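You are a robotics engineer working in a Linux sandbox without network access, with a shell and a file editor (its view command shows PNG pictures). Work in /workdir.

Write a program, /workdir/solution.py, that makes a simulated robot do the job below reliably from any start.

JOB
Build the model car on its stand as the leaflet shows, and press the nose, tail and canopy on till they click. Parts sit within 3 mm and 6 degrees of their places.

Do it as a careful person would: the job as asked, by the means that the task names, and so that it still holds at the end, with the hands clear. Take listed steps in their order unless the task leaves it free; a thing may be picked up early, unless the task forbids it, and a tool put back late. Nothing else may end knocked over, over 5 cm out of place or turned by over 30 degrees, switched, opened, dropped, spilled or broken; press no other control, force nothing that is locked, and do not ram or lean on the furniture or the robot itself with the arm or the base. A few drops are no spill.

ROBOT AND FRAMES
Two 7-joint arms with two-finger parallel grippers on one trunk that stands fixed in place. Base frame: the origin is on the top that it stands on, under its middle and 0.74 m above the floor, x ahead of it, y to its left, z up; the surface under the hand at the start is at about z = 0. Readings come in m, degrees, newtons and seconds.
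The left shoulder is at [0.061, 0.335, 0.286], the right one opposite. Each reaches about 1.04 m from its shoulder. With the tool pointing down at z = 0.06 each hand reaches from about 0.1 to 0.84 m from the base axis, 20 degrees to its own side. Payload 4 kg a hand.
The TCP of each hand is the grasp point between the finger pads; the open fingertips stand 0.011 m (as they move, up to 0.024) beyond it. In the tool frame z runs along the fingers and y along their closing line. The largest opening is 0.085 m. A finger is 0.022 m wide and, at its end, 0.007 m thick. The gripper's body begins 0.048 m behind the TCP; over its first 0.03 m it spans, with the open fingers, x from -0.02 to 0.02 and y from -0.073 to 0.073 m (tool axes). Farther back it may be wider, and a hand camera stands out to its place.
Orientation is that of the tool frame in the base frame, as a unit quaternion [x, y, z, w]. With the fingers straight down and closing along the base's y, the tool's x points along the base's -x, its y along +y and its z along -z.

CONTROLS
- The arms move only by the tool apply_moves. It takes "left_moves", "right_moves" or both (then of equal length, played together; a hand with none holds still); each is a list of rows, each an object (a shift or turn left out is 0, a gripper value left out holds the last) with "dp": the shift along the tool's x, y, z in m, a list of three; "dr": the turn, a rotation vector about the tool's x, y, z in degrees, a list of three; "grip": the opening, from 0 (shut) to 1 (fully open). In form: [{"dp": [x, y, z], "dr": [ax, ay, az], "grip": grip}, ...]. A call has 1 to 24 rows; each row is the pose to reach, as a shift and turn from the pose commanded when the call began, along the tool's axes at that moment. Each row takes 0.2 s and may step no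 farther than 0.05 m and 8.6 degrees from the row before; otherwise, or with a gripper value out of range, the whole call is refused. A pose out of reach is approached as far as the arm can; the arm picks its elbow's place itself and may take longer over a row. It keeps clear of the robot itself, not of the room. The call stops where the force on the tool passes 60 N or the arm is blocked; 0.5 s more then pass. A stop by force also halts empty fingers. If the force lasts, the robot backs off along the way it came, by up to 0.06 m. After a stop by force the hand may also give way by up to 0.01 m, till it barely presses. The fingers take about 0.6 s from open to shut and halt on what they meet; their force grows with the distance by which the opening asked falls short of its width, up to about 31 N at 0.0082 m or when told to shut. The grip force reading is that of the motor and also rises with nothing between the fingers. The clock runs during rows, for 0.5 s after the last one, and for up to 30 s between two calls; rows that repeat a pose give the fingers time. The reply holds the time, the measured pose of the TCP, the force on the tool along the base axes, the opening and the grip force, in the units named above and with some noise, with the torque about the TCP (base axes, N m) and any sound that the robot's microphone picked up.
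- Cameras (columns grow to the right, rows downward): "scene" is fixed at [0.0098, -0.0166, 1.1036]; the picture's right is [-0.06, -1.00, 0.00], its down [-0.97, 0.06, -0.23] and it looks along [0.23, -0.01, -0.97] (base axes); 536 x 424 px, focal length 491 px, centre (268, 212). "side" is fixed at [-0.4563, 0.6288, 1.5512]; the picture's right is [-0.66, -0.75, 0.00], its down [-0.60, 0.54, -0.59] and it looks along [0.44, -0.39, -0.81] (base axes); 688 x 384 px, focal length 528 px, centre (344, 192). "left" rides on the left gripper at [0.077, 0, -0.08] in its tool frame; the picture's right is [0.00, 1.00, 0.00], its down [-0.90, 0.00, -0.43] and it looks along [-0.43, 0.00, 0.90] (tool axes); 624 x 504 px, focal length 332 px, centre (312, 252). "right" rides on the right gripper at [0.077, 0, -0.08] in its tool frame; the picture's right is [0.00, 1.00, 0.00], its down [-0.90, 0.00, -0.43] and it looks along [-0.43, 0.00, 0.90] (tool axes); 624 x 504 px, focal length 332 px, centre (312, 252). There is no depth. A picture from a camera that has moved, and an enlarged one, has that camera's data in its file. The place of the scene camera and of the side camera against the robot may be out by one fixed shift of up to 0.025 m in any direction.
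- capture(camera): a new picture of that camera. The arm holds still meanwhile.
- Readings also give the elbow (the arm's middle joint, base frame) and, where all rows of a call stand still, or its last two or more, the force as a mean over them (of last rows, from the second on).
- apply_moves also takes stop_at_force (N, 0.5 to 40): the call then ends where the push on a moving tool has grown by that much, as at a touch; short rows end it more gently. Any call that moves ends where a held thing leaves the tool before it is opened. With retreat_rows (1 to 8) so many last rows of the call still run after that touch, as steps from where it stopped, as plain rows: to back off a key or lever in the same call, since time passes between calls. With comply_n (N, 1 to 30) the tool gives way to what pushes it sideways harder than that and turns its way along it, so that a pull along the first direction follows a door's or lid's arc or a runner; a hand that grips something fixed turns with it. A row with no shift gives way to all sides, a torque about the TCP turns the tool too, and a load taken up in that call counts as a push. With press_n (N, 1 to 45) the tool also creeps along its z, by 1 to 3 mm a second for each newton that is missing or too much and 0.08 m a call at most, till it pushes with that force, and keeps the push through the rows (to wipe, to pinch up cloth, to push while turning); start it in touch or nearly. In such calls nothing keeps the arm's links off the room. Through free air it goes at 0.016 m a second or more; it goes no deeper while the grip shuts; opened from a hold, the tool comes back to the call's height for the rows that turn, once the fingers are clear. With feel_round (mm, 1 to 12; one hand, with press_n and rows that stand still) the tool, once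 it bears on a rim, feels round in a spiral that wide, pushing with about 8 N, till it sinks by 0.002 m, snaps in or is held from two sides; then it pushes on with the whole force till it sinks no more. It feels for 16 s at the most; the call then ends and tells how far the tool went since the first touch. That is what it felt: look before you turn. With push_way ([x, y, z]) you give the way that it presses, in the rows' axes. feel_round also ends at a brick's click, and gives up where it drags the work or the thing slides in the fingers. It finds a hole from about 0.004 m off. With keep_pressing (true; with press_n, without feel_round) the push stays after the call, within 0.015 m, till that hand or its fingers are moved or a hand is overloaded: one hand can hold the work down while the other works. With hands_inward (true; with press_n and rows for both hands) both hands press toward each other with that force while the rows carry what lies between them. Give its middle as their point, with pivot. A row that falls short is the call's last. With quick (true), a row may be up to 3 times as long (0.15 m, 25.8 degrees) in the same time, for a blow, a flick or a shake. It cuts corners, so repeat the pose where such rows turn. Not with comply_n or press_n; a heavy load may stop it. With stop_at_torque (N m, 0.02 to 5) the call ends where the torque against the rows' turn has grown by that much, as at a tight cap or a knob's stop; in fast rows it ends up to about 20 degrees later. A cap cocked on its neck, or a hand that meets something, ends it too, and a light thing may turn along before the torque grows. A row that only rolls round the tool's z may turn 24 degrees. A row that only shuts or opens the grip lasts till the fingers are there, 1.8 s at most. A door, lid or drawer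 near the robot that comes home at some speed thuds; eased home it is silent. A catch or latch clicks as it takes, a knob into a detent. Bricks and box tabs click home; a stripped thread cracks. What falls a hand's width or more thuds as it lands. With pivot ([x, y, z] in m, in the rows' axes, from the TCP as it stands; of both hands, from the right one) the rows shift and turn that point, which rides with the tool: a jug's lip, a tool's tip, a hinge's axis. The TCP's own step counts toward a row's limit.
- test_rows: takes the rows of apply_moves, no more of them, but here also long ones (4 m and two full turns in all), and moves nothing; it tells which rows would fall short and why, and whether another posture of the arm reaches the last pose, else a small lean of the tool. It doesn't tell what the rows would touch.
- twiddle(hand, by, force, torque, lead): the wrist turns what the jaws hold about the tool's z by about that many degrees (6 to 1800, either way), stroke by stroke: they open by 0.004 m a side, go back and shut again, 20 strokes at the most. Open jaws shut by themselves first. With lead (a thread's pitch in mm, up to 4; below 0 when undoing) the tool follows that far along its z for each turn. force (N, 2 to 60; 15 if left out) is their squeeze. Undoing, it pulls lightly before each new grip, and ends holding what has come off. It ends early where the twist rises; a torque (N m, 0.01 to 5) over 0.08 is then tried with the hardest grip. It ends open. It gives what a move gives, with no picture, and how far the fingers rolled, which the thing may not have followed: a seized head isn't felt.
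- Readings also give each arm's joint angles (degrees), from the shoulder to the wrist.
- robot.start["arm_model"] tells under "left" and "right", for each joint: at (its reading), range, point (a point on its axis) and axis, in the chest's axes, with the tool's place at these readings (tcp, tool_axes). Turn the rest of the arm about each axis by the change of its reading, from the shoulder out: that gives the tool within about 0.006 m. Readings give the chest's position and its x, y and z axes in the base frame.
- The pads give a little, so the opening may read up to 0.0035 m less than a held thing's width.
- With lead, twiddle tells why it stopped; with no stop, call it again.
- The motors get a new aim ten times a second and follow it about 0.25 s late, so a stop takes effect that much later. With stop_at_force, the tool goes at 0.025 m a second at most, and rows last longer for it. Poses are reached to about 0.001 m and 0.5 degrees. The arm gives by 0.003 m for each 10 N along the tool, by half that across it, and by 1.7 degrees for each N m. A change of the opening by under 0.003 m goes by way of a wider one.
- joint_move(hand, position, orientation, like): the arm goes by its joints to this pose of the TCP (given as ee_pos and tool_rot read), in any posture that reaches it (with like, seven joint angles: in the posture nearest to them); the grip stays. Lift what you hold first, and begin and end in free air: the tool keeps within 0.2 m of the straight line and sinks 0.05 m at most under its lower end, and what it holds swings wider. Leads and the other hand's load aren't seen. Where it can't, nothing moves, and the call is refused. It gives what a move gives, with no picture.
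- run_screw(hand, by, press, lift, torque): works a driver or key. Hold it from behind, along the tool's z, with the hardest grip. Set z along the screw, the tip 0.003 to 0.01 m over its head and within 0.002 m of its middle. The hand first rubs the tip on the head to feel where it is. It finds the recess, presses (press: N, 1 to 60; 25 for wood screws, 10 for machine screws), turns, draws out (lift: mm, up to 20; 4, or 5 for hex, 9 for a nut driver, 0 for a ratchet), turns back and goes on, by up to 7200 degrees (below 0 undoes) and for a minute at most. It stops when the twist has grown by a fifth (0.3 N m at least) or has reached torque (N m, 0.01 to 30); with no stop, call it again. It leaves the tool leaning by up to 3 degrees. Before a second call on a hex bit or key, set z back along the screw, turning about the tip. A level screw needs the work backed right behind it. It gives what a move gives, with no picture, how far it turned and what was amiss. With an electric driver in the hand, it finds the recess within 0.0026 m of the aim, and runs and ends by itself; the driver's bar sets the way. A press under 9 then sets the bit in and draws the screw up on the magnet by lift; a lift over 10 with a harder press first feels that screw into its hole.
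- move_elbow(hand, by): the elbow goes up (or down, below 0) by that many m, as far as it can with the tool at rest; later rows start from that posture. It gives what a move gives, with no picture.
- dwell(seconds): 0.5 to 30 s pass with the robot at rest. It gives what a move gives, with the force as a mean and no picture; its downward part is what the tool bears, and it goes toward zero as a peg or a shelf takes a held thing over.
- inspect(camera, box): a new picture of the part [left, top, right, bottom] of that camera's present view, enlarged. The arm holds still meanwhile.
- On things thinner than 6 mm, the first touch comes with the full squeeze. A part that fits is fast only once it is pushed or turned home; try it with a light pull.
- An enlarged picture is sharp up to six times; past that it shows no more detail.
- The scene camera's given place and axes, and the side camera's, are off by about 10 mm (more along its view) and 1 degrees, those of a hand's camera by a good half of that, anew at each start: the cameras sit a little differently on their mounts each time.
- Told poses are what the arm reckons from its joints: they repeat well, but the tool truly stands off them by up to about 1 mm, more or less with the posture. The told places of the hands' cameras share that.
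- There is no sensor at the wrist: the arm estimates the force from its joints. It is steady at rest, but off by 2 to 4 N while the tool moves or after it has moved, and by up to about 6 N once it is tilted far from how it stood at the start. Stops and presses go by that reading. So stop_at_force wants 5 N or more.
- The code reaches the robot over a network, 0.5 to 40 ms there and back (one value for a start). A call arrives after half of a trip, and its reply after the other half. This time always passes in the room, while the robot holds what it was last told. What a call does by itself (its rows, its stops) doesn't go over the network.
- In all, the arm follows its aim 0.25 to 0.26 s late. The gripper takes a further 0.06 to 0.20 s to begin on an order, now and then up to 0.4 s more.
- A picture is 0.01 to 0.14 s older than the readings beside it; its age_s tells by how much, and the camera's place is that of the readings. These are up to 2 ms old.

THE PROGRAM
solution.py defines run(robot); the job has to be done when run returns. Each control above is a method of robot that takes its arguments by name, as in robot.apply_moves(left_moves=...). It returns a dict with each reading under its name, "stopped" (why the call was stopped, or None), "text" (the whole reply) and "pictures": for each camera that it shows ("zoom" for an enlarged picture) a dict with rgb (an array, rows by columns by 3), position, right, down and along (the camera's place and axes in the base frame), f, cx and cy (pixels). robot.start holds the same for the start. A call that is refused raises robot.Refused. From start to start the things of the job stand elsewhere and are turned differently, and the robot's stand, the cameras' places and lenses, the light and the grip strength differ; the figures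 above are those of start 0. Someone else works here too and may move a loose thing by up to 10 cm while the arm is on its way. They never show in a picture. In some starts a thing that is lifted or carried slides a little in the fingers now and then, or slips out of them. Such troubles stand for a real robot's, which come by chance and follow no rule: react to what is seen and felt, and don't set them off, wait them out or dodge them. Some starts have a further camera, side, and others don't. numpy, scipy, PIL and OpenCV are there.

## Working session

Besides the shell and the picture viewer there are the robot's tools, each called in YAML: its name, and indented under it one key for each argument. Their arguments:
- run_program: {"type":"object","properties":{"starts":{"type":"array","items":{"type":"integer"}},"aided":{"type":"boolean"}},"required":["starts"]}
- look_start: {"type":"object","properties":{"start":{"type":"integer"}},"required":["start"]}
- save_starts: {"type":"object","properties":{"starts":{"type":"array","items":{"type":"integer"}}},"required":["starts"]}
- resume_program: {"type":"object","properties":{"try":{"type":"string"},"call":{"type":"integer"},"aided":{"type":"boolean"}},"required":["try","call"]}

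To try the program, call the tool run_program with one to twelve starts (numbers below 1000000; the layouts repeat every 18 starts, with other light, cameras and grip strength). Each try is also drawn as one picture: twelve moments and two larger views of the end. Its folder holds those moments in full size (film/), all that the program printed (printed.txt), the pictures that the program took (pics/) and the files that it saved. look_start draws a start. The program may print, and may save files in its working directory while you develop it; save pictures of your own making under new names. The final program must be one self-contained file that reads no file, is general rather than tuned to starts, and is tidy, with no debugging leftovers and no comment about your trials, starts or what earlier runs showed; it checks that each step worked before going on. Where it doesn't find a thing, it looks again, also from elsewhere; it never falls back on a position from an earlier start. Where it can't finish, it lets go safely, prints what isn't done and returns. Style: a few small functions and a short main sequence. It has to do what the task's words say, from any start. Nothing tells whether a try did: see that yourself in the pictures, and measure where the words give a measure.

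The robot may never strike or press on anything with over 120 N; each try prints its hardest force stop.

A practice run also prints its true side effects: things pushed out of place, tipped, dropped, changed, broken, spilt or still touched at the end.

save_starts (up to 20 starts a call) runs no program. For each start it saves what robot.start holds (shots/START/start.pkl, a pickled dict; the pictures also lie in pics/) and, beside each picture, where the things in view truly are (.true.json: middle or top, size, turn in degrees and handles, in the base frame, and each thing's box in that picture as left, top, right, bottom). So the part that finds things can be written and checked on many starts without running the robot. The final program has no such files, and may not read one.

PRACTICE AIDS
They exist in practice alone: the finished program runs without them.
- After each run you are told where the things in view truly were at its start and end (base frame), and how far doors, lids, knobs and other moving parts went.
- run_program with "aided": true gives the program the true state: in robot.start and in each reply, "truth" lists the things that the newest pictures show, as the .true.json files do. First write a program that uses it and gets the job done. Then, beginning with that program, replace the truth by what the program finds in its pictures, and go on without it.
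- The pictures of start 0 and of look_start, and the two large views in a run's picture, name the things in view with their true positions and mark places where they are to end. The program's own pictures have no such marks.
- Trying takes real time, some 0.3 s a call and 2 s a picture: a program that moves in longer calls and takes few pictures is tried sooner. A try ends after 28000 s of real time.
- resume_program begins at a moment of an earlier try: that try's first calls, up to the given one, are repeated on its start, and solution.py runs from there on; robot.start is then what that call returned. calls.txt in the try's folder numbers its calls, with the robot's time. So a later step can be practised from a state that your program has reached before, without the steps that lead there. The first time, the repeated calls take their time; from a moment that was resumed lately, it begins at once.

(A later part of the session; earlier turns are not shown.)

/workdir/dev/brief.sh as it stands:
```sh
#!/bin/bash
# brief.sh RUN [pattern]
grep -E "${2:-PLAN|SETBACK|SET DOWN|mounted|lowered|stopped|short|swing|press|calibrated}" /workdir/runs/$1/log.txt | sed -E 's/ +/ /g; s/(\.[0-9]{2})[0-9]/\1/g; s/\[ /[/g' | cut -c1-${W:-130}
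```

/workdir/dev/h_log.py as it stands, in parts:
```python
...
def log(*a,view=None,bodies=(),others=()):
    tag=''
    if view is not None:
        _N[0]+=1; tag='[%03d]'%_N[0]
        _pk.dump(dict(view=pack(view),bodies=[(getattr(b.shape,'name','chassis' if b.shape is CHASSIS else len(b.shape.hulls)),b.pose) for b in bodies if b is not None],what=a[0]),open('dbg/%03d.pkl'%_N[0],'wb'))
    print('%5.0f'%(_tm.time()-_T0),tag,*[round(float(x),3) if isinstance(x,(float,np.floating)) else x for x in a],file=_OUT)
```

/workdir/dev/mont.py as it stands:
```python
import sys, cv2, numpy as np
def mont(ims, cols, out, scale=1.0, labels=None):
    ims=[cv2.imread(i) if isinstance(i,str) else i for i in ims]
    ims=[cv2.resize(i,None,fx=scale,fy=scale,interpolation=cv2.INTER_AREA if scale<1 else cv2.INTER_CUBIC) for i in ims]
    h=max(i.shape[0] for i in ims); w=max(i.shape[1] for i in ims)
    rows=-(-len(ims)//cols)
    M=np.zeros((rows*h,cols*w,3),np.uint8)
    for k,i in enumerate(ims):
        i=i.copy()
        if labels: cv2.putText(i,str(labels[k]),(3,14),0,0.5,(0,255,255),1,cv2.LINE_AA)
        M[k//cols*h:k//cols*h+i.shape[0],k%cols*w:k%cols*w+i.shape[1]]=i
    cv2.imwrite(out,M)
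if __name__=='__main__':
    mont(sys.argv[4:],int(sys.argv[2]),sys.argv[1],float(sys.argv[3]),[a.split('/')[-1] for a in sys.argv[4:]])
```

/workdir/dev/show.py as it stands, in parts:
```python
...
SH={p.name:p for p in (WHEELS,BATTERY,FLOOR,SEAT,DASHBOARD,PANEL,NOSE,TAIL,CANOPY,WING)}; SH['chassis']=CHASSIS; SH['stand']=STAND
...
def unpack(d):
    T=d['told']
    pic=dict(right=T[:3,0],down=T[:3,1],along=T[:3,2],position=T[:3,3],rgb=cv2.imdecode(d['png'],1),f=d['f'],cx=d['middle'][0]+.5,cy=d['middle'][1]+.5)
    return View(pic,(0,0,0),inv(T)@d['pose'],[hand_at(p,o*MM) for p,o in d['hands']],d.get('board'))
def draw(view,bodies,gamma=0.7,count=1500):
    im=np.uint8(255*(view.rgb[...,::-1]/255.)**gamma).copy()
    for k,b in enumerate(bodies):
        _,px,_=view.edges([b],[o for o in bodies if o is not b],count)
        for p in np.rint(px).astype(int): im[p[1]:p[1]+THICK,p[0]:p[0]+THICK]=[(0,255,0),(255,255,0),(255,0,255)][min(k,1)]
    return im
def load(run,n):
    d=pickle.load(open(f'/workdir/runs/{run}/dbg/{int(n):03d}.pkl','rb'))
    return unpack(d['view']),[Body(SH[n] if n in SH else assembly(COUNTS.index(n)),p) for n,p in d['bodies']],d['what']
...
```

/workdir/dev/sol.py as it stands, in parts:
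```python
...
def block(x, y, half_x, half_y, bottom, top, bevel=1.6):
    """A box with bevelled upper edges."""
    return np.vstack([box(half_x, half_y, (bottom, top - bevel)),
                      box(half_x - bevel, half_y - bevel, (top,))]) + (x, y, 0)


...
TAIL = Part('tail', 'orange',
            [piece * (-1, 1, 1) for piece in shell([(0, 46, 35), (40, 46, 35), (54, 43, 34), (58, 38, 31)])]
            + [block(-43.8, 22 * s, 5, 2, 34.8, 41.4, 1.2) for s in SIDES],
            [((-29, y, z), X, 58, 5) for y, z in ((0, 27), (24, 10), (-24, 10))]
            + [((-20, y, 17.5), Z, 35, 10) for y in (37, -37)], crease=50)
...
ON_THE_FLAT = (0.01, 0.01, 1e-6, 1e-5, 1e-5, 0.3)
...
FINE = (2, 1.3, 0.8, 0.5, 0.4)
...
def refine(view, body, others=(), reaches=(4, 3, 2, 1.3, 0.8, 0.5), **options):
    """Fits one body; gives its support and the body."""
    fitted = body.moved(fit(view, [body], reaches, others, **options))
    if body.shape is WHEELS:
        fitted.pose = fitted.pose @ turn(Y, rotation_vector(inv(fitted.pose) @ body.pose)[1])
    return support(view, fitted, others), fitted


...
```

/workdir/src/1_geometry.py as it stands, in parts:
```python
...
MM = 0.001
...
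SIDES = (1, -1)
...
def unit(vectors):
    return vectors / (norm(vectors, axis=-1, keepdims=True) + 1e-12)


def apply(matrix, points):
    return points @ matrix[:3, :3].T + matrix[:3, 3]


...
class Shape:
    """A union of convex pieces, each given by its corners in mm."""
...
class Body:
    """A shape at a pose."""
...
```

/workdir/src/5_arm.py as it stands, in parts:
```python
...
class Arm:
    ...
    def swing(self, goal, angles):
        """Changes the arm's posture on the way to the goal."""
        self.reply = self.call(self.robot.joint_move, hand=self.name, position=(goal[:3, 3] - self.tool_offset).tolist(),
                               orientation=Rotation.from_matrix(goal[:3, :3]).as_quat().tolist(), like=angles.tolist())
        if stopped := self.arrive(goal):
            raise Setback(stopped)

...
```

run_program:
  starts: [0,10,12,17]

```text
start 0: the program ran to its end; ended at 1023 s after 548 calls; force stops 0; side effects: none; picture: runs/013_start0/film.png
truly, at the start (base frame, m): wheel set middle [0.213, 0.174, 0.024], turned 70.0 degrees; model seat middle [0.414, -0.031, 0.027], turned -96.0 degrees; side panel middle [0.457, -0.156, 0.03], turned -144.0 degrees; wheel set middle [0.319, 0.339, 0.018], turned 87.0 degrees; model seat middle [0.167, -0.194, 0.009], turned 66.0 degrees; side panel middle [0.148, -0.065, 0.018], turned -115.0 degrees; battery block middle [0.456, 0.071, 0.017], turned 100.0 degrees; cabin floor middle [0.381, 0.094, 0.02], turned -87.0 degrees; dashboard middle [0.143, 0.008, 0.01], turned 99.0 degrees; rear wing middle [0.383, -0.425, 0.021], turned 111.0 degrees; car nose middle [0.208, -0.319, 0.03], turned 84.0 degrees; car tail middle [0.434, -0.526, 0.027], turned 94.0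 degrees; canopy middle [0.207, -0.424, 0.027], turned -101.0 degrees; car leaflet middle [0.624, -0.053, 0.133], turned -92.0 degrees; orange t-shirt middle [0.615, -0.452, 0.044], its own corners (two of the hem, then the upper outer ends) [[0.521, -0.46, 0.003], [0.626, -0.433, 0.002], [0.534, -0.581, 0.012], [0.546, -0.392, 0.001]], the middle of its top edge [0.725, -0.484, 0.004], 12% lying open; green t-shirt middle [0.626, 0.279, 0.046], its own corners (two of the hem, then the upper outer ends) [[0.725, 0.237, 0.002], [0.693, 0.255, 0.002], [0.723, 0.319, 0.031], [0.722, 0.305, 0.004]], the middle of its top edge [0.568, 0.301, 0.079], 13% lying open
truly, at the end (base frame, m): wheel set middle [0.305, -0.024, 0.046], turned 90.0 degrees; model seat middle [0.316, -0.083, 0.073], turned -90.0 degrees; side panel middle [0.343, -0.096, 0.058], turned 90.0 degrees; wheel set middle [0.305, -0.168, 0.046], turned 90.0 degrees; model seat middle [0.294, -0.083, 0.073], turned -91.0 degrees; side panel middle [0.267, -0.096, 0.058], turned -90.0 degrees; battery block middle [0.305, -0.096, 0.045], turned 90.0 degrees; cabin floor middle [0.305, -0.096, 0.058], turned -90.0 degrees; dashboard middle [0.305, -0.126, 0.068], turned -89.0 degrees; rear wing middle [0.305, -0.002, 0.084], turned 90.0 degrees; car nose middle [0.305, -0.175, 0.058], turned -90.0 degrees; car tail middle [0.305, -0.017, 0.061], turned -90.0 degrees; canopy middle [0.305, -0.096, 0.083], turned -90.0 degrees; green t-shirt middle [0.626, 0.279, 0.046], its own corners (two of the hem, then the upper outer ends) [[0.725, 0.237, 0.002], [0.693, 0.255, 0.002], [0.723, 0.319, 0.031], [0.722, 0.305, 0.004]], the middle of its top edge [0.568, 0.301, 0.079], 13% lying open; orange t-shirt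 middle [0.615, -0.452, 0.044], its own corners (two of the hem, then the upper outer ends) [[0.521, -0.46, 0.003], [0.626, -0.433, 0.002], [0.534, -0.581, 0.012], [0.546, -0.392, 0.001]], the middle of its top edge [0.725, -0.484, 0.004], 12% lying open
The car is built.

start 10: the program ran to its end; ended at 1029 s after 639 calls; force stops 0; side effects: none; picture: runs/013_start10/film.png
truly, at the start (base frame, m): wheel set middle [0.388, 0.454, 0.018], turned 103.0 degrees; model seat middle [0.466, 0.432, 0.009], turned -172.0 degrees; side panel middle [0.169, 0.054, 0.025], turned 159.0 degrees; wheel set middle [0.212, 0.4, 0.024], turned 92.0 degrees; model seat middle [0.164, -0.051, 0.014], turned 27.0 degrees; side panel middle [0.488, -0.094, 0.03], turned -79.0 degrees; battery block middle [0.085, 0.122, 0.005], turned -172.0 degrees; cabin floor middle [0.269, 0.243, 0.02], turned 20.0 degrees; dashboard middle [0.415, 0.242, 0.022], turned -43.0 degrees; rear wing middle [0.384, -0.384, 0.016], turned 6.0 degrees; car nose middle [0.207, -0.201, 0.03], turned 144.0 degrees; car tail middle [0.422, -0.148, 0.033], turned -173.0 degrees; canopy middle [0.208, -0.394, 0.024], turned 30.0 degrees; car leaflet middle [0.619, 0.017, 0.133], turned -90.0 degrees; green t-shirt middle [0.626, 0.379, 0.046], its own corners (two of the hem, then the upper outer ends) [[0.725, 0.337, 0.002], [0.693, 0.355, 0.002], [0.723, 0.419, 0.031], [0.722, 0.405, 0.004]], the middle of its top edge [0.568, 0.401, 0.079], 13% lying open; coupe board middle [0.345, 0.005, 0.008], turned -90.0 degrees
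truly, at the end (base frame, m): wheel set middle [0.306, -0.066, 0.046], turned 90.0 degrees; model seat middle [0.293, 0.02, 0.073], turned -91.0 degrees; side panel middle [0.267, 0.006, 0.058], turned -90.0 degrees; wheel set middle [0.305, 0.078, 0.046], turned 90.0 degrees; model seat middle [0.317, 0.019, 0.073], turned -91.0 degrees; side panel middle [0.343, 0.006, 0.058], turned 90.0 degrees; battery block middle [0.305, 0.006, 0.045], turned -90.0 degrees; cabin floor middle [0.305, 0.006, 0.058], turned -90.0 degrees; dashboard middle [0.305, -0.024, 0.068], turned -89.0 degrees; rear wing middle [0.305, 0.099, 0.084], turned -90.0 degrees; car nose middle [0.305, -0.073, 0.058], turned -90.0 degrees; car tail middle [0.305, 0.085, 0.061], turned -90.0 degrees; canopy middle [0.305, 0.006, 0.083], turned -90.0 degrees; green t-shirt middle [0.626, 0.379, 0.046], its own corners (two of the hem, then the upper outer ends) [[0.725, 0.337, 0.002], [0.693, 0.355, 0.002], [0.723, 0.419, 0.031], [0.722, 0.405, 0.004]], the middle of its top edge [0.568, 0.401, 0.079], 13% lying open; orange t-shirt middle [0.615, -0.352, 0.044], its own corners (two of the hem, then the upper outer ends) [[0.521, -0.36, 0.003], [0.626, -0.333, 0.002], [0.534, -0.481, 0.012], [0.546, -0.292, 0.001]], the middle of its top edge [0.725, -0.384, 0.004], 12% lying open
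The car is built.

start 12: the program ran to its end; ended at 944 s after 589 calls; force stops 0; side effects: none; picture: runs/013_start12/film.png
truly, at the start (base frame, m): wheel set middle [0.438, 0.449, 0.018], turned -93.0 degrees; model seat middle [0.447, 0.134, 0.027], turned 168.0 degrees; side panel middle [0.161, 0.187, 0.008], turned -80.0 degrees; wheel set middle [0.449, 0.045, 0.03], turned -59.0 degrees; model seat middle [0.447, 0.191, 0.027], turned -125.0 degrees; side panel middle [0.424, -0.388, 0.03], turned -118.0 degrees; battery block middle [0.267, 0.205, 0.017], turned -94.0 degrees; cabin floor middle [0.27, 0.391, 0.02], turned 113.0 degrees; dashboard middle [0.18, 0.391, 0.018], turned -110.0 degrees; rear wing middle [0.436, -0.289, 0.021], turned -73.0 degrees; car nose middle [0.142, -0.006, 0.018], turned -1.0 degrees; car tail middle [0.214, -0.194, 0.033], turned 163.0 degrees; canopy middle [0.414, -0.177, 0.027], turned -16.0 degrees; car leaflet middle [0.621, -0.014, 0.133], turned -90.0 degrees; coupe board middle [0.345, 0.005, 0.008], turned -90.0 degrees; chassis stand middle [0.305, 0.005, 0.04], turned -90.0 degrees
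truly, at the end (base frame, m): wheel set middle [0.306, 0.077, 0.046], turned 90.0 degrees; model seat middle [0.293, 0.019, 0.073], turned -90.0 degrees; side panel middle [0.267, 0.005, 0.058], turned -90.0 degrees; wheel set middle [0.306, -0.067, 0.046], turned 90.0 degrees; model seat middle [0.316, 0.019, 0.073], turned -90.0 degrees; side panel middle [0.343, 0.005, 0.058], turned 90.0 degrees; battery block middle [0.305, 0.005, 0.045], turned -90.0 degrees; cabin floor middle [0.305, 0.005, 0.058], turned -90.0 degrees; dashboard middle [0.305, -0.025, 0.068], turned -90.0 degrees; rear wing middle [0.305, 0.099, 0.084], turned -90.0 degrees; car nose middle [0.305, -0.074, 0.058], turned -90.0 degrees; car tail middle [0.305, 0.084, 0.061], turned -90.0 degrees; canopy middle [0.305, 0.005, 0.083], turned -90.0 degrees; green t-shirt middle [0.626, 0.379, 0.046], its own corners (two of the hem, then the upper outer ends) [[0.725, 0.337, 0.002], [0.693, 0.355, 0.002], [0.723, 0.419, 0.031], [0.722, 0.405, 0.004]], the middle of its top edge [0.568, 0.401, 0.079], 13% lying open; orange t-shirt middle [0.615, -0.352, 0.044], its own corners (two of the hem, then the upper outer ends) [[0.521, -0.36, 0.003], [0.626, -0.333, 0.002], [0.534, -0.481, 0.012], [0.546, -0.292, 0.001]], the middle of its top edge [0.725, -0.384, 0.004], 12% lying open
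The car is built.

start 17: the program ran to its end; ended at 969 s after 541 calls; force stops 0; side effects: none; picture: runs/013_start17/film.png
truly, at the start (base frame, m): wheel set middle [0.45, 0.255, 0.03], turned -90.0 degrees; model seat middle [0.457, -0.095, 0.027], turned 55.0 degrees; side panel middle [0.152, 0.081, 0.008], turned 80.0 degrees; wheel set middle [0.354, 0.297, 0.024], turned 7.0 degrees; model seat middle [0.17, 0.169, 0.009], turned 67.0 degrees; side panel middle [0.29, -0.247, 0.03], turned 179.0 degrees; battery block middle [0.414, -0.03, 0.017], turned -99.0 degrees; cabin floor middle [0.252, 0.3, 0.02], turned -17.0 degrees; dashboard middle [0.146, -0.062, 0.01], turned 88.0 degrees; rear wing middle [0.434, -0.523, 0.009], turned 38.0 degrees; car nose middle [0.168, -0.374, 0.025], turned 72.0 degrees; car tail middle [0.372, -0.395, 0.033], turned 75.0 degrees; canopy middle [0.206, -0.475, 0.026], turned 14.0 degrees; orange t-shirt middle [0.615, -0.452, 0.044], its own corners (two of the hem, then the upper outer ends) [[0.521, -0.46, 0.003], [0.626, -0.433, 0.002], [0.534, -0.581, 0.012], [0.546, -0.392, 0.001]], the middle of its top edge [0.725, -0.484, 0.004], 12% lying open; car leaflet middle [0.628, -0.073, 0.133], turned -91.0 degrees; coupe board middle [0.345, -0.095, 0.008], turned -90.0 degrees
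truly, at the end (base frame, m): wheel set middle [0.305, -0.168, 0.046], turned -90.0 degrees; model seat middle [0.316, -0.083, 0.073], turned -90.0 degrees; side panel middle [0.267, -0.096, 0.058], turned -90.0 degrees; wheel set middle [0.305, -0.023, 0.046], turned 90.0 degrees; model seat middle [0.293, -0.083, 0.073], turned -90.0 degrees; side panel middle [0.343, -0.096, 0.058], turned 90.0 degrees; battery block middle [0.305, -0.095, 0.045], turned -90.0 degrees; cabin floor middle [0.305, -0.096, 0.058], turned -90.0 degrees; dashboard middle [0.304, -0.125, 0.068], turned -90.0 degrees; rear wing middle [0.305, -0.002, 0.084], turned 90.0 degrees; car nose middle [0.305, -0.174, 0.058], turned -90.0 degrees; car tail middle [0.305, -0.016, 0.061], turned -90.0 degrees; canopy middle [0.305, -0.095, 0.083], turned -90.0 degrees; orange t-shirt middle [0.615, -0.452, 0.044], its own corners (two of the hem, then the upper outer ends) [[0.521, -0.46, 0.003], [0.626, -0.433, 0.002], [0.534, -0.581, 0.012], [0.546, -0.392, 0.001]], the middle of its top edge [0.725, -0.484, 0.004], 12% lying open; green t-shirt middle [0.626, 0.279, 0.046], its own corners (two of the hem, then the upper outer ends) [[0.725, 0.237, 0.002], [0.693, 0.255, 0.002], [0.723, 0.319, 0.031], [0.722, 0.305, 0.004]], the middle of its top edge [0.568, 0.301, 0.079], 13% lying open
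The car is built.
```

```bash
cd /workdir && rm -rf src_012 && cp -r src src_013 && cat > dev/events.sh <<'E'
#!/bin/bash
# events.sh RUNPREFIX : one line per step with the incidents
for d in /workdir/runs/$1*; do echo "== $(basename $d)"; grep -E "PLAN|SETBACK|SET DOWN|stopped|short|swing|pressed|car far" $d/log.txt | sed -E 's/^ *([0-9]+) +PLAN ([a-z ]+) (l|r)(eft|ight) ([0-9]+).* ([01]) [0-9.]+$/@\1 \2 \3\5 h\6/; s/ h0$//; s/^ *[0-9]+ +//; s/stopped (left|right) stopped in row [0-9]+ \((left|right) hand\): the force on the tool changed.*/touch/; s/stopped (left|right) stopped in row [0-9]+ \((left|right) hand\): (.{25}).*/\3/; s/SET DOWN.*/down/; s/swing.*/swing/; s/pressed ([-0-9.]{1,4}).*/p\1/; s/ +/ /g' | cut -c1-70 | tr '\n' '|'; echo; done
E
chmod +x dev/events.sh; dev/events.sh 013
```

```text
== 013_start0
@134 wheel set l2|@157 wheel set r1|@181 battery block l2|@203 cabin floor l2|@227 seat r0|@252 seat l3|down|@275 seat r0|SETBACK the dashboard cannot be reached|@332 dashboard r0|@365 side panel r1|@393 side panel r3 h1|the arm was blocked (uppe|short right [0. 0. 0.] [-55.2 81.2 -82.7 92.6 24.4 83.8 82.1] [ 1.3 -1|SETBACK stopped in row 20 (right hand): the arm was blocked (upper arm|down|@432 side panel r1 h1|down|touch|@486 side panel l1|@547 nose l3|swing|the held thing left the t|SETBACK the nose slipped out of the fingers|@575 nose r2 h1|SETBACK the nose lies otherwise|@584 nose r3|the arm was blocked; the |short right [0. 0. 0.] [-48.9 44.5 -9.9 85.7 -12.5 69.9 51.5] [ 1.1 -0|SETBACK stopped in row 4 (right hand): the arm was blocked; the comman|the arm was blocked; the |short right [0. 0. 0.] [-48.9 44.3 -10. 85.4 -12.5 71.4 51.4] [ 0.5 -0|@714 nose r6|p-1.3|@758 tail r0|p-0.0|@799 canopy l8|p-0.7|@837 rear wing r1|touch|touch|touch|
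== 013_start10
@135 wheel set l1|@159 wheel set l7|SETBACK the wheel set is no longer there|@167 wheel set l2|@188 battery block r3|@216 cabin floor r2|@243 seat r4 h1|down|@282 seat r0|@311 seat l5|down|@337 seat l3|down|@353 seat l0|@382 dashboard l0|@414 side panel r1|p-0.6|@464 side panel r2|p-0.6|@502 nose l5|p-2.1|@545 tail r0|p-0.5|@584 canopy r5|down|@602 canopy r1|touch|touch|touch|p-0.3|@670 rear wing r1|touch|touch|touch|touch|SETBACK the rear wing does not go into its place|down|@740 rear wing r1|touch|touch|touch|touch|SETBACK the rear wing does not go into its place|down|@794 rear wing l1|touch|touch|SETBACK the rear wing does not go into its place|down|@843 rear wing l1|touch|
== 013_start12
@140 wheel set l1|@163 wheel set l1|@187 battery block r2|@216 cabin floor r4|touch|short [-0.689 -0.405 -9.502] [ 77.2 68.5 27. 42.3 -39.6 65. -121.6] [ |SETBACK something is in the way of the cabin floor|@236 cabin floor r5|@265 seat l2|@290 seat l0|p-1.2|@325 dashboard r10|@366 side panel r1|p-0.9|@409 side panel r2 h1|SETBACK the side panel lies otherwise|@418 side panel l6 h1|SETBACK the side panel lies otherwise|@429 side panel r2 h1|down|@481 side panel l1|@508 nose l3|p-0.9|@547 tail l0|touch|p-1.0|@583 canopy r1|p-0.6|@633 rear wing r1|touch|touch|touch|touch|SETBACK the rear wing does not go into its place|down|@700 rear wing r1|touch|touch|touch|touch|SETBACK the rear wing does not go into its place|down|@762 rear wing l1|touch|p-0.9|
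== 013_start17
@132 wheel set l1|the held thing left the t|SETBACK the wheel set slipped out of the fingers|@146 wheel set l1|@168 wheel set l1|@191 battery block l2|@215 cabin floor l4|@240 seat l2|the held thing left the t|SETBACK the seat slipped out of the fingers|@256 seat r2|@285 seat r3|down|@305 seat l0|SETBACK the dashboard cannot be reached|@453 dashboard l0|@487 side panel r1|@516 side panel r2 h1|down|@559 side panel l1|@584 nose l5|the held thing left the t|SETBACK the nose slipped out of the fingers|@606 nose r2|swing|down|@634 nose l3|the held thing left the t|SETBACK the nose slipped out of the fingers|@661 nose r3|touch|p-0.9|@705 tail r0|touch|p-0.0|@762 canopy r12|touch|p0.15|@804 rear wing r1|touch|touch|
```

```bash
cd /workdir && W=330 dev/brief.sh 013_start0 "." | awk '$1>=393 && $1<=435 || $1>=547 && $1<=716' | grep -v "found nose 0.[0-3]" | cut -c1-330
```

```text
 393 PLAN side panel right 3.68 0.01 [-0.50 0. 0.86] 1 449.3
 402 [103] before pick 0.90 [1.01 0.42 0. ] [0. -0. -0.03]
 406 gripped 0.01 0.01 30.8 [1.3 1.3 -1. ] [0.18 0.35 0.94]
 408 [104] held 0.96 [-0.01 -0.73 -0.73] [0.72 0.01 -0.74]
 412 stopped right stopped in row 20 (right hand): the arm was blocked (upper arm on something outside); the commanded pose is now the measured one [1.3 -1.2 -3.1] [0.39 -0.27 0.15]
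 412 short right [0. 0. 0.] [-55.2 81.2 -82.7 92.6 24.4 83.8 82.1] [1.3 -1.2 -3.1]
 412 SETBACK stopped in row 20 (right hand): the arm was blocked (upper arm on something outside); the commanded pose is now the measured one
 416 SET DOWN [0.39 0.11 0.03 ] [0. 0. -1.]
 424 [105] held 0.96 [-0.12 0.12 -0.00] [-0.10 0.04 0.16]
 432 PLAN side panel right 1.59 0.01 [-0.50 0. 0.86] 1 491.3
 547 PLAN nose left 3.75 0.06 [-0.29 0. -0.95] 0 586.3
 549 swing [-3.93 -9.78 0. 106.66 -0.85 71.17 4.08 ] [-118.7 15.4 -130.3 96.7 14.2 81.8 -12.2]
 557 [125] before pick 0.70 [0.54 0.15 -0. ] [-0. 0. 0.03]
 561 gripped 0.06 0.06 30.6 [0.3 -1.6 -0.5] [-0.19 0.16 0.40]
 564 [126] held 0.87 [0.06 0.56 0.01] [-0. 0.01 0.18]
 569 [127] held 0.84 [0.86 -0.80 -0.02] [0.56 0.13 0.01]
 570 [128] car 0.63 [-0.44 0.07 -0.35] [0. -0. -0.03]
 573 stopped left stopped in row 4 (left hand): the held thing left the tool; the commanded pose is now the measured one [0. -0.4 -2.1] [0.30 -0.18 0.13]
 573 SETBACK the nose slipped out of the fingers
 575 PLAN nose right 2.98 0.05 [0. -0.25 0.96] 1 620.8
 581 [129] before pick 0.55 [0.07 -1.93 3.05] [179.69 -0.09 -8.72]
 581 SETBACK the nose lies otherwise
 584 PLAN nose right 3.75 0.06 [-0.29 0. -0.95] 0 662.0
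 587 [130] before pick 0.40 [-0.48 2.10 -2.62] [-0.67 5.75 0.27]
 588 stopped right stopped in row 4 (right hand): the arm was blocked; the commanded pose is now the measured one [1.1 -0.6 -1. ] [0.44 -0.55 0.11]
 588 short right [0. 0. 0.] [-48.9 44.5 -9.9 85.7 -12.5 69.9 51.5] [1.1 -0.6 -1. ]
 588 SETBACK stopped in row 4 (right hand): the arm was blocked; the commanded pose is now the measured one
 589 stopped right stopped in row 4 (right hand): the arm was blocked; the commanded pose is now the measured one [0.5 -0.9 -2.5] [0.43 -0.55 0.11]
 589 short right [0. 0. 0.] [-48.9 44.3 -10. 85.4 -12.5 71.4 51.4] [0.5 -0.9 -2.5]
 590 [131] survey [0.36 -0.54 0. ] None
 596 [132] found tail 0.74 [0.43 -0.52 0.02] [0.22 0.00 0.97]
 598 [133] survey [0.36 -0.54 0. ] nose
 601 [134] survey [0.36 0.15 0. ] None
 604 [135] survey [0.36 -0.34 0. ] None
 613 [137] survey [0.36 -0.04 0. ] None
 623 [139] found canopy 0.27 [0.24 -0.19 0.04] [0. 0. -1.]
 628 [140] survey [0.36 -0.14 0. ] None
 633 [141] found canopy 0.19 [0.25 -0.18 0.04] [-0. -0. -1.]
 638 [142] survey [0.36 0.35 0. ] None
 641 [143] survey [0.36 -0.54 0. ] None
 645 [144] survey [0.28 0.15 0. ] None
 649 [145] survey [0.28 -0.34 0. ] None
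 656 [146] found canopy 0.48 [0.51 -0.41 0.03] [0. 0.96 -0.26]
 662 [147] survey [0.28 -0.04 0. ] None
 674 [149] survey [0.28 -0.14 0. ] None
 677 [150] survey [0.28 0.35 0. ] None
 680 [151] survey [0.28 -0.54 0. ] None
 683 [152] survey [0.36 0.15 0. ] nose
 686 [153] survey [0.36 -0.34 0. ] nose
 689 [154] survey [0.36 -0.04 0. ] nose
 693 [155] survey [0.36 -0.14 0. ] nose
 713 [156] found nose 0.77 [0.30 -0.18 0.07] [-0.32 0.00 0.94]
 714 PLAN nose right 6.70 0.06 [-0.28 -0.25 -0.92] 0 796.9
```

```bash
cd /workdir && for r in 013_start10 013_start12 013_start0 013_start17; do echo $r; W=120 dev/brief.sh $r "." | awk '/PLAN rear wing/{p=1} p' | grep -E "PLAN|lowered|mounted" | cut -c1-75; done
```

```text
013_start10
 670 PLAN rear wing right 1.29 0.02 [0. 0. -1.] 0 767.6
 692 lowered 0.0 [0.44 -0.26 5.58] [-2.9 -0.5 1.2]
 703 lowered 0.0 [-0.28 0.63 6.19] [-1.8 -0.3 1.1]
 715 lowered 0.0 [-0.50 0.19 5.25] [-0.3 -1.7 0.4]
 726 lowered 0.0 [-0.11 0.41 6.45] [-0.4 -0.6 1.8]
 740 PLAN rear wing right 1.29 0.02 [0. 0. -1.] 0 844.8
 757 lowered 0.0 [-0.54 -0.05 5.79] [-1.8 -1.7 0.7]
 766 lowered 0.0 [0.29 -0.56 5.22] [-0.8 -0.9 -0.2]
 775 lowered 0.0 [-0.19 0.61 5.53] [-0.6 0.6 1.1]
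 785 lowered 0.0 [0.27 0.64 6.20] [-0.6 -0.4 0.9]
 794 PLAN rear wing left 1.29 0.02 [0. 0. -1.] 0 620.5
 822 lowered 0.0 [0.07 0.26 5.97] [0.3 -0.4 1.9]
 833 lowered 0.0 [-0.29 -0.28 6.79] [-0.2 -0.2 1.5]
 843 PLAN rear wing left 1.29 0.02 [0. 0. -1.] 0 976.0
 864 lowered 0.0 [-0.49 0.47 6.44] [-0.8 2.1 2. ]
 876 lowered 0.0 [0.22 -0.46 0.05] [0.4 -1.9 1.2]
 883 [227] mounted rear wing 0.83 [-0.49 0.18 -0.07] [-0.00 -0.00 0.3 ] 0.9
013_start12
 633 PLAN rear wing right 1.29 0.02 [0. 0. -1.] 0 726.7
 658 lowered 0.0 [-0.02 0.25 6.37] [0.2 -1.1 0.8]
 668 lowered 0.0 [-0.07 0.16 6.10] [-0.3 -0.4 1.9]
 677 lowered 0.0 [-0.60 0.10 5.47] [0.9 -1.1 1.4]
 686 lowered 0.0 [0.39 0.65 6.61] [-0.4 -0.4 1.8]
 700 PLAN rear wing right 1.29 0.02 [0. 0. -1.] 0 806.3
 723 lowered 0.0 [-0.16 -0.46 5.40] [-0.8 -0.5 0.3]
 733 lowered 0.0 [0.28 0.67 6.22] [-1. 0.9 2. ]
 742 lowered 0.0 [-0.13 0.4 5.4 ] [-0.6 0.6 0.8]
 753 lowered 0.0 [0.03 0.02 6.37] [-0.5 1. 1.8]
 762 PLAN rear wing left 1.29 0.02 [0. 0. -1.] 0 669.9
 783 lowered 0.0 [0.06 0.40 6.38] [0.9 0.6 2.8]
 791 lowered 0.0 [0.16 -0.59 -0.14] [-0.2 1.5 1.2]
 795 [214] mounted rear wing 0.69 [-0.07 0.11 -0.02] [-0.00 -0.00 0.38 ] 0.
 809 [216] mounted rear wing 0.83 [-0.02 0.81 0.02] [-0.00 -0.00 0.22] 0.90
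013_start0
 837 PLAN rear wing right 1.29 0.02 [0. 0. -1.] 0 916.9
 858 lowered 0.0 [0.13 -0.87 5.50] [1. -0.4 -1.7]
 869 lowered 0.0 [-0.06 -0.04 5.97] [0.5 0.5 -1.7]
 885 lowered 0.0 [-0.56 0.47 0.36] [1.4 -1.6 -1.1]
 889 [203] mounted rear wing 0.84 [0.18 0.03 -0.00] [0.00 -0.00 -0.02] 0.70
013_start17
 804 PLAN rear wing right 1.29 0.02 [0. 0. -1.] 0 902.5
 828 lowered 0.0 [1.00 0.33 6.13 ] [0.1 -1.1 0.8]
 837 lowered 0.0 [0.09 -0.37 5.53] [1. -0.6 1.3]
 849 lowered 0.0 [-0.42 0.44 0.55] [-0.8 0. 3.2]
 853 [202] mounted rear wing 0.90 [0.45 0.97 0.06] [-0.00 -0.00 -0.27] 0.96
```

```bash
cd /workdir && W=120 dev/brief.sh 013_start10 "." | awk '$1>=670 && $1<=704'; python3 dev/show.py 013_start10 2 1.1 174 175 173 227
```

```text
 670 PLAN rear wing right 1.29 0.02 [0. 0. -1.] 0 767.6
 674 [163] before pick 0.72 [0.32 0.69 -0.32] [-0.05 0.08 -0.01]
 677 gripped 0.02 0.02 33.4 [-1.5 -0.8 0. ] [0.02 0.73 -0.35]
 679 [164] held 0.97 [-0.27 -0.84 0.48] [1.49 0.93 -0.66]
 683 [165] held 0.94 [0.16 0.20 0.19] [0.24 0.09 0.09]
 684 [166] car 0.6 [0.18 0.31 0.47] [-0. 0. -0.27]
 688 [167] held 0.96 [-0.18 -0.22 -0.22] [-0.11 0.2 -0.07]
 689 [168] car 0.68 [0.29 0.16 0.51] [0. 0. 0.22]
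 692 stopped right stopped in row 6 (right hand): the force on the tool changed by as much as was asked; the commanded p
 692 lowered 0.0 [0.44 -0.26 5.58] [-2.9 -0.5 1.2]
 695 [169] held 0.96 [0.07 0.12 0.50] [0.08 -0.08 0.10]
 696 [170] car 0.54 [-0.32 -0.12 0.26 ] [-0. 0. -0.08]
 699 [171] held 0.94 [-0.08 0.15 -0.49] [-0.05 0.03 0.09]
 700 [172] car 0.61 [0.27 0.21 0.40] [0. 0. -0.02]
 703 stopped right stopped in row 6 (right hand): the force on the tool changed by as much as was asked; the commanded p
 703 lowered 0.0 [-0.28 0.63 6.19] [-1.8 -0.3 1.1]
```

View /workdir/v/a.png

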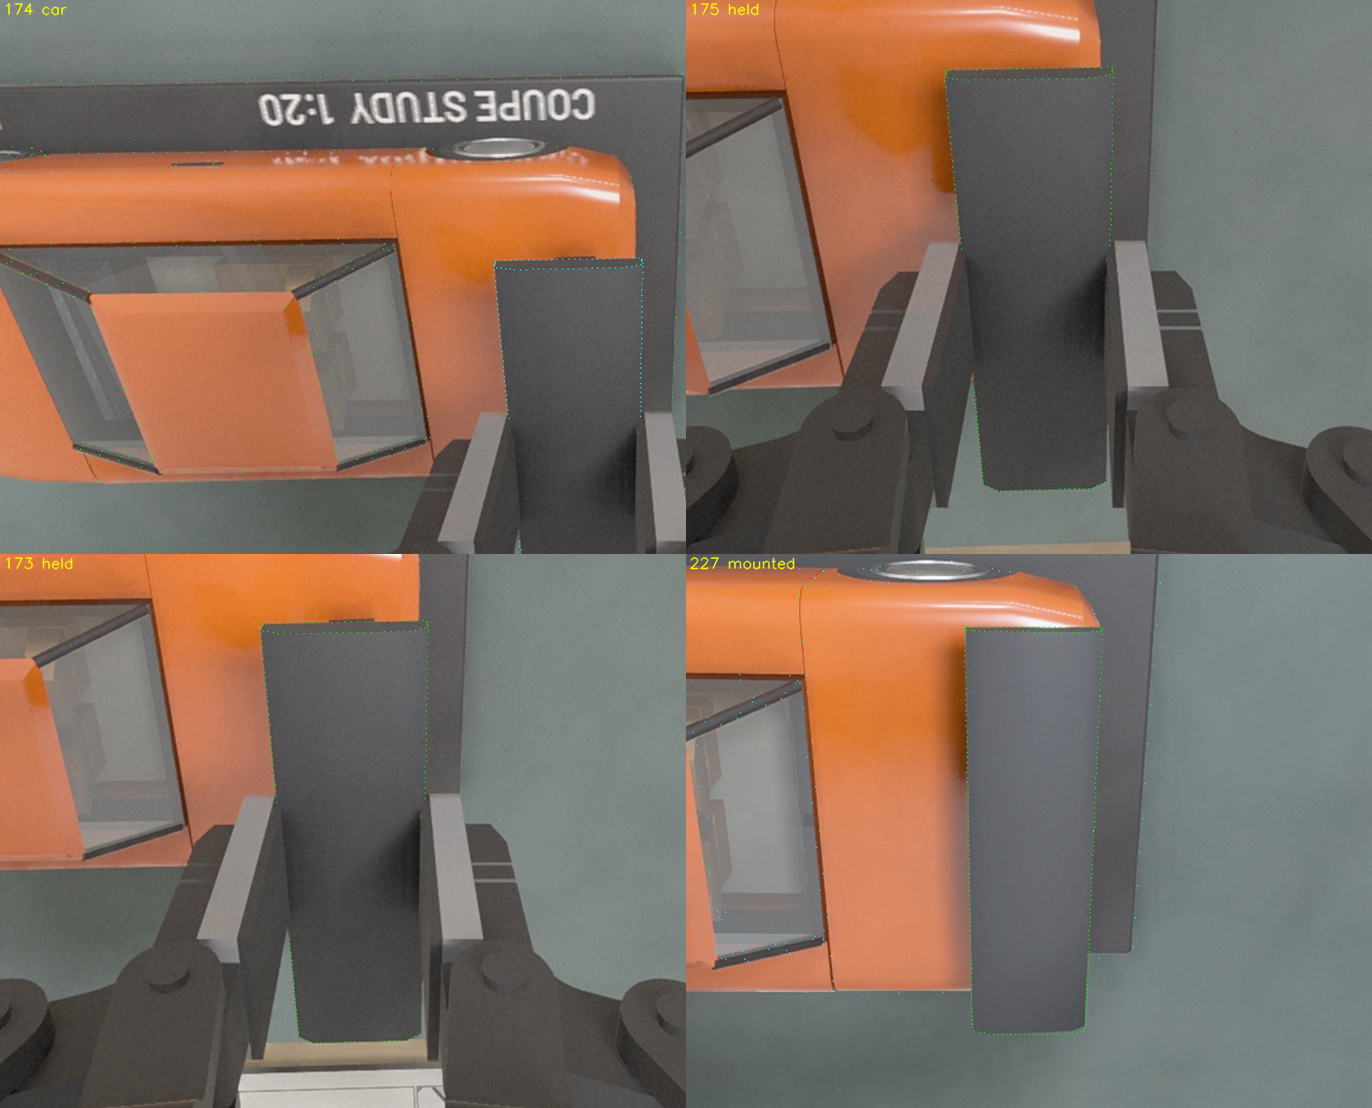

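```bash
cd /workdir && W=120 dev/brief.sh 012_start13 "." | awk '$1>=719 && $1<=785' | grep "\[1"; python3 dev/show.py 012_start13 2 1.15 154 155 156 157 158 159
```

```text
 723 [154] before pick 0.92 [-0.18 0.64 0. ] [0. 0. 0.02]
 730 [155] held 0.97 [0.19 0.38 0.02] [-0.23 -0.13 -0.10]
 742 [156] held 0.97 [0.12 -0.02 -0.48] [0.29 0.33 0.12 ]
 757 [157] held 1.0 [0.30 -0.65 0.49] [-0.10 -0.97 -0.2 ]
 766 [158] held 1.0 [0.78 0.72 -0.48] [-0.00 0.81 0.12]
 779 [159] before pick 1.00 [-0.31 -0.23 -0.43] [-0.00 -0.13 0.09]
 785 [160] held 0.98 [0.24 -0.26 -0.27] [0.25 -0.09 0.03]
```

View /workdir/v/a.png

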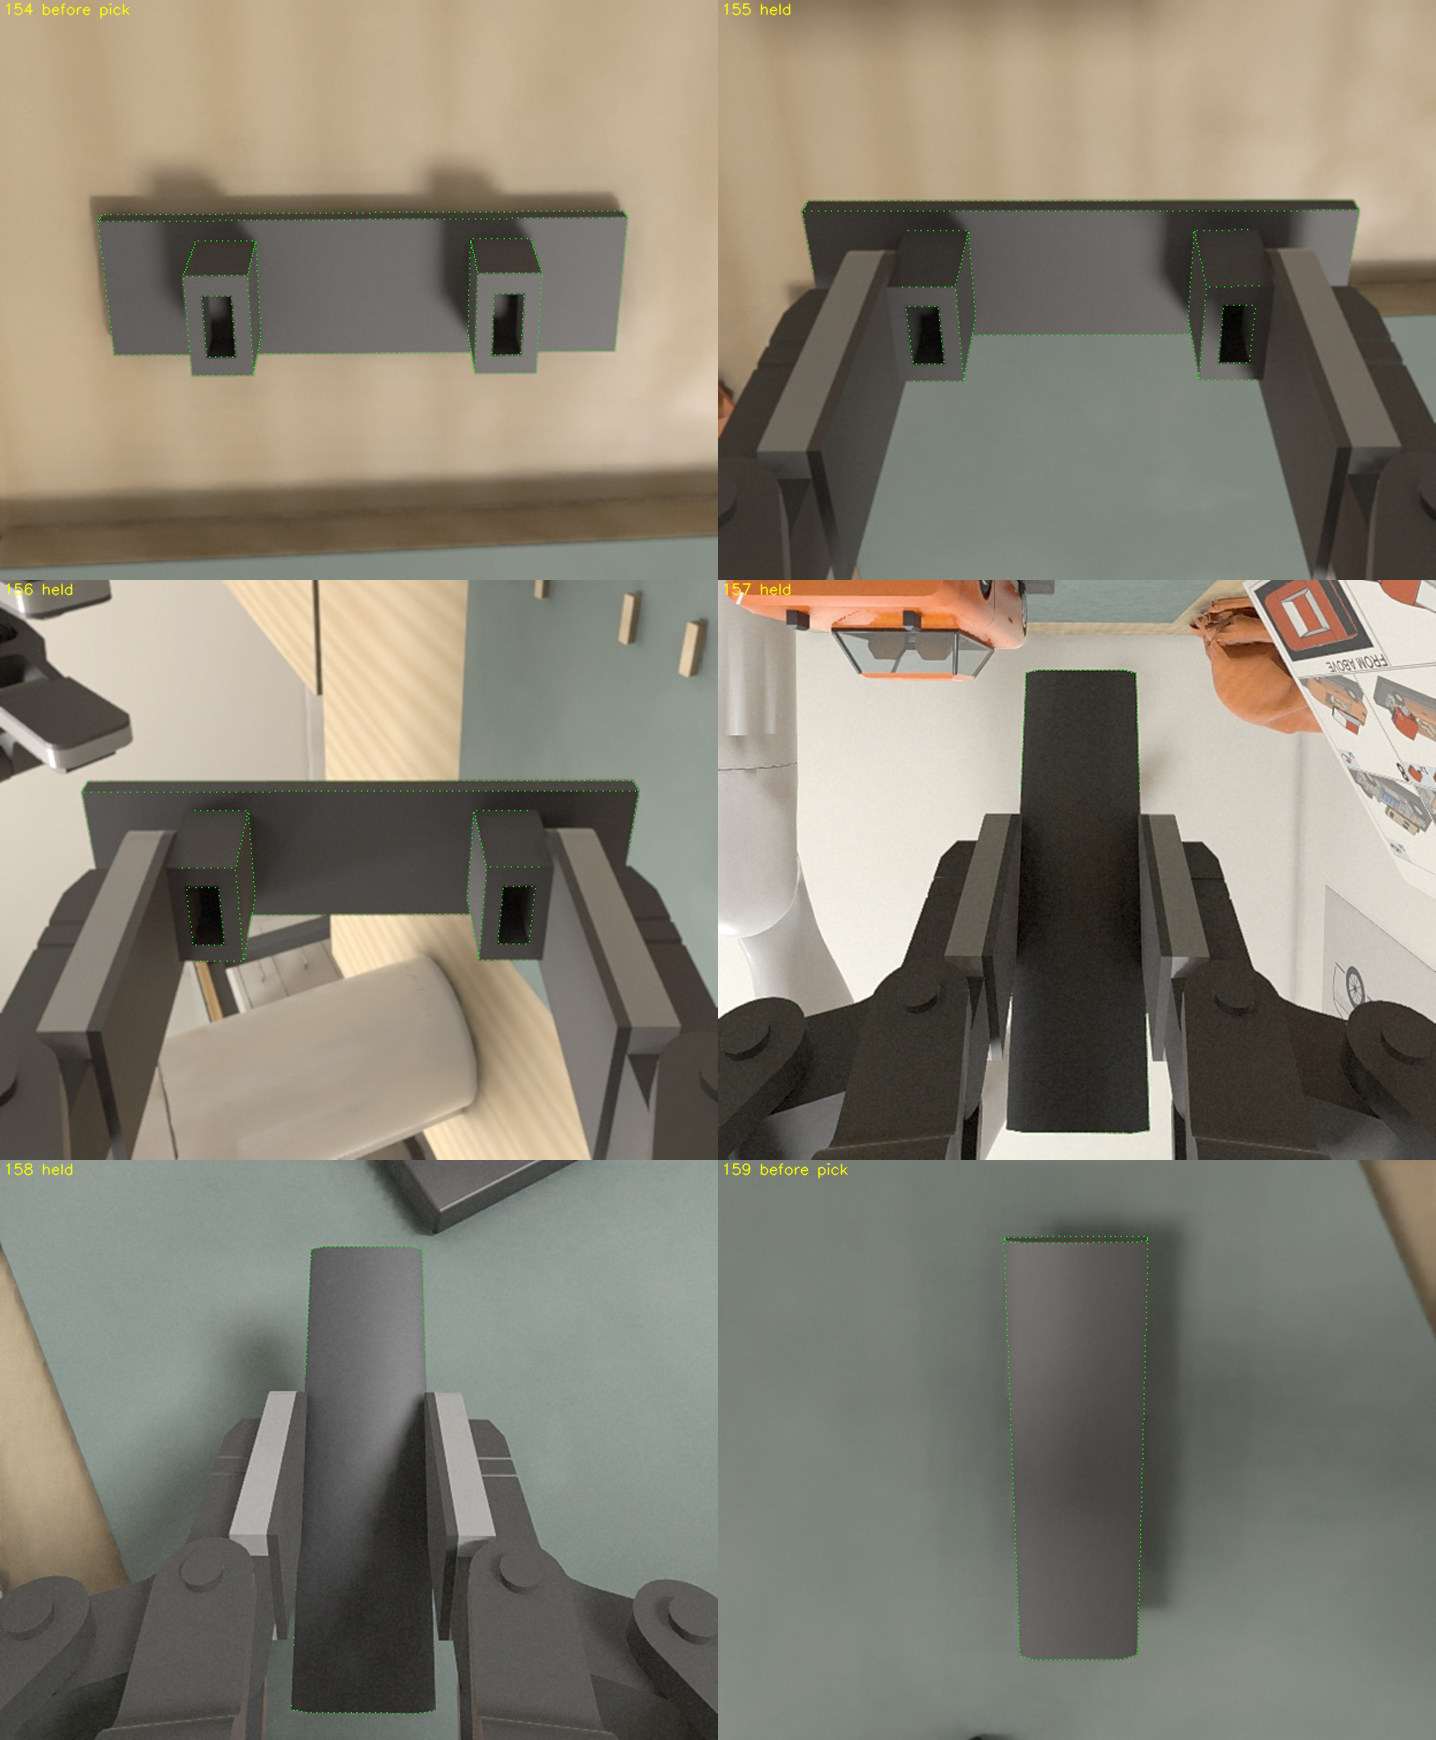

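```bash
cd /workdir/dev; cat > t_heldstat.py <<'E'
from show import *
import collections
res=collections.defaultdict(list)
for run in sorted(glob.glob('/workdir/runs/'+sys.argv[1])):
    run=os.path.basename(run)
    for f in sorted(glob.glob(f'/workdir/runs/{run}/dbg/*.pkl')):
        d=pickle.load(open(f,'rb'))
        if d['what']!='held': continue
        (n,P),=d['bodies']; T,o=d['view']['hands'][0]; L=inv(T)@P; part=SH[n]
        h=min(part.holds,key=lambda h:abs(h[2]-o)-10*abs((L[:3,:3]@unit(np.array(h[1])))[1]))
        c=L[:3,:3]@unit(np.array(h[1])); c*=np.sign(c[1])
        res[n,run].append([np.degrees(c[0]),np.degrees(c[2]),apply(L,np.multiply(h[0],MM))[1]/MM,o-h[2]])
for k in sorted(res):
    if k[0] in sys.argv[2:] or len(sys.argv)==2:
        a=np.array(res[k]); print(k,len(a),np.median(a,0).round(1),a.std(0).round(1))
E
python3 t_heldstat.py '01[23]*' 'rear wing' 'canopy' 'tail' 'nose' 'side panel'
```

```text
('canopy', '012_start13') 3 [ 0.2 -0.3  0.2  0.2] [0.1 0.1 0.1 0. ]
('canopy', '012_start3') 3 [-0.2  0.3  0.5  0.2] [0.2 0.2 0.1 0. ]
('canopy', '013_start0') 3 [-0.4  1.7  0.3  0.2] [0.  0.1 0.1 0. ]
('canopy', '013_start10') 10 [-0.2 -0.1  0.1  0.2] [0.2 0.2 0.2 0. ]
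('canopy', '013_start12') 6 [-0.1  0.1  0.   0.2] [0.1 0.1 0.2 0. ]
('canopy', '013_start17') 3 [-0.1 -0.2  0.3  0.2] [0.1 0.  0.5 0. ]
('nose', '012_start13') 6 [ 0.2  0.6 -0.1  0.3] [0.4 0.5 0.3 0. ]
('nose', '012_start3') 3 [-0.1 -0.9 -0.6  0.3] [0.  0.1 0.1 0. ]
('nose', '013_start0') 5 [ 0.7  1.1 -0.1  0.3] [0.3 0.6 0.4 0. ]
('nose', '013_start10') 3 [-0.5  0.1  0.6  0.3] [0.1 0.3 0.5 0. ]
('nose', '013_start12') 3 [-0.   0.1 -0.   0.3] [0.  0.3 0.2 0. ]
('nose', '013_start17') 7 [ 0.2 -0.2  0.4  0.3] [0.1 0.2 0.4 0.1]
('rear wing', '012_start13') 18 [ 0.  -0.1 -0.1  0. ] [0.1 0.2 0.2 0.2]
('rear wing', '012_start3') 3 [ 0.2 -2.5  0.2  0. ] [0.1 0.1 0.2 0. ]
('rear wing', '013_start0') 7 [ 0.   0.3 -0.1  0. ] [0.1 0.1 0.1 0. ]
('rear wing', '013_start10') 33 [0.1 0.5 0.  0. ] [0.3 0.7 0.3 0. ]
('rear wing', '013_start12') 25 [-0.1  0.2 -0.1  0. ] [0.1 0.2 0.3 0. ]
('rear wing', '013_start17') 7 [ 0.  -0.2  0.   0. ] [0.1 0.1 0.4 0. ]
('side panel', '012_start13') 6 [-0.2  0.3 -0.1  0. ] [0.3 0.4 0.2 0. ]
('side panel', '012_start3') 6 [-0.2  0.   0.2  0. ] [0.2 0.1 0.3 0. ]
('side panel', '013_start0') 12 [ 0.1 -0.1 -0.1  0. ] [0.3 0.6 0.3 0. ]
('side panel', '013_start10') 6 [ 0.  -0.4  0.2  0. ] [0.1 0.2 0.1 0. ]
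('side panel', '013_start12') 10 [-0.1 -0.6  0.   0. ] [0.4 1.1 0.2 0. ]
('side panel', '013_start17') 10 [0.  0.2 0.4 0. ] [0.1 0.2 0.2 0. ]
('tail', '012_start13') 3 [-0.1 -0.2  0.2  0. ] [0.  0.2 0.3 0. ]
('tail', '012_start3') 3 [-0.1  0.1  0.2  0. ] [0.  0.1 0.1 0. ]
('tail', '013_start0') 4 [-0.2 -0.1 -0.2  0. ] [0.  0.1 0.2 0. ]
('tail', '013_start10') 3 [-0.1  0.4  0.1  0. ] [0.  0.1 0.1 0. ]
('tail', '013_start12') 3 [ 0.1 -0.1 -0.1  0. ] [0.1 0.  0.3 0. ]
('tail', '013_start17') 5 [-0.  -0.  -0.1  0. ] [0.  0.1 0.3 0. ]
```

```bash
cd /workdir/dev; cat > /tmp/t2.py <<'E'
import sys; sys.path.insert(0,'/workdir/dev')
from show import *
PEG=Shape([block(-43.8, 22 * s, 5, 2, 35, 41.4, 1.2) for s in SIDES],50)
BARE=Shape([h.points/MM for h in TAIL.hulls[:2]],50)
ims=[];labs=[]
for run in sorted(glob.glob('/workdir/runs/01[23]*')):
    run=os.path.basename(run)
    for f in sorted(glob.glob(f'/workdir/runs/{run}/dbg/*.pkl')):
        d=pickle.load(open(f,'rb'))
        if not d['bodies'] or d['bodies'][0][0]!='tail' or d['what'] not in('mounted','before pick'): continue
        v=unpack(d['view']); P=d['bodies'][0][1]
        s0,b=refine(v,Body(BARE,P),reaches=FINE,slack=ON_THE_FLAT)
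        s,p=refine(v,Body(PEG,b.pose),reaches=FINE,slack=(.01,.01,1e-6,1e-5,1e-5,1e-5))
        print(run,f[-7:-4],d['what'],round(s0,2),round(s,2),((inv(b.pose)@p.pose)[:3,3]/MM).round(2))
        if d['what']=='mounted' and len(ims)<4 and s0>0.75: ims.append(draw(v,[Body(PEG,b.pose),b])); labs.append(run)
mont(ims,2,'/workdir/v/a.png',1.1,labs)
E
python3 /tmp/t2.py
```

```text
012_start13 133 before pick 0.86 0.74 [ 0.72  0.08 -0.  ]
012_start13 140 mounted 0.79 0.72 [0.81 0.07 0.  ]
012_start13 142 mounted 0.87 0.72 [0.83 0.04 0.  ]
012_start3 124 before pick 0.86 0.81 [ 0.75 -0.04  0.  ]
012_start3 131 mounted 0.86 0.78 [ 0.86 -0.21 -0.  ]
012_start3 133 mounted 0.83 0.76 [ 0.72 -0.07  0.  ]
013_start0 167 before pick 0.83 0.71 [ 0.86 -0.16 -0.2 ]
013_start0 175 mounted 0.66 0.8 [ 0.9   0.06 -0.  ]
013_start0 177 mounted 0.84 0.77 [0.8  0.07 0.  ]
013_start10 131 before pick 0.71 0.8 [ 0.71 -0.04 -0.  ]
013_start10 138 mounted 0.82 0.82 [ 0.95 -0.1  -0.01]
013_start10 140 mounted 0.86 0.76 [0.82 0.03 0.  ]
013_start12 139 before pick 0.87 0.81 [0.82 0.07 0.  ]
013_start12 146 mounted 0.82 0.79 [0.81 0.1  0.  ]
013_start12 148 mounted 0.85 0.81 [0.84 0.11 0.  ]
013_start17 163 before pick 0.65 0.78 [0.76 0.01 0.  ]
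013_start17 174 mounted 0.85 0.7 [ 0.86 -0.15 -0.01]
013_start17 176 mounted 0.86 0.79 [ 0.81  0.07 -0.  ]
```

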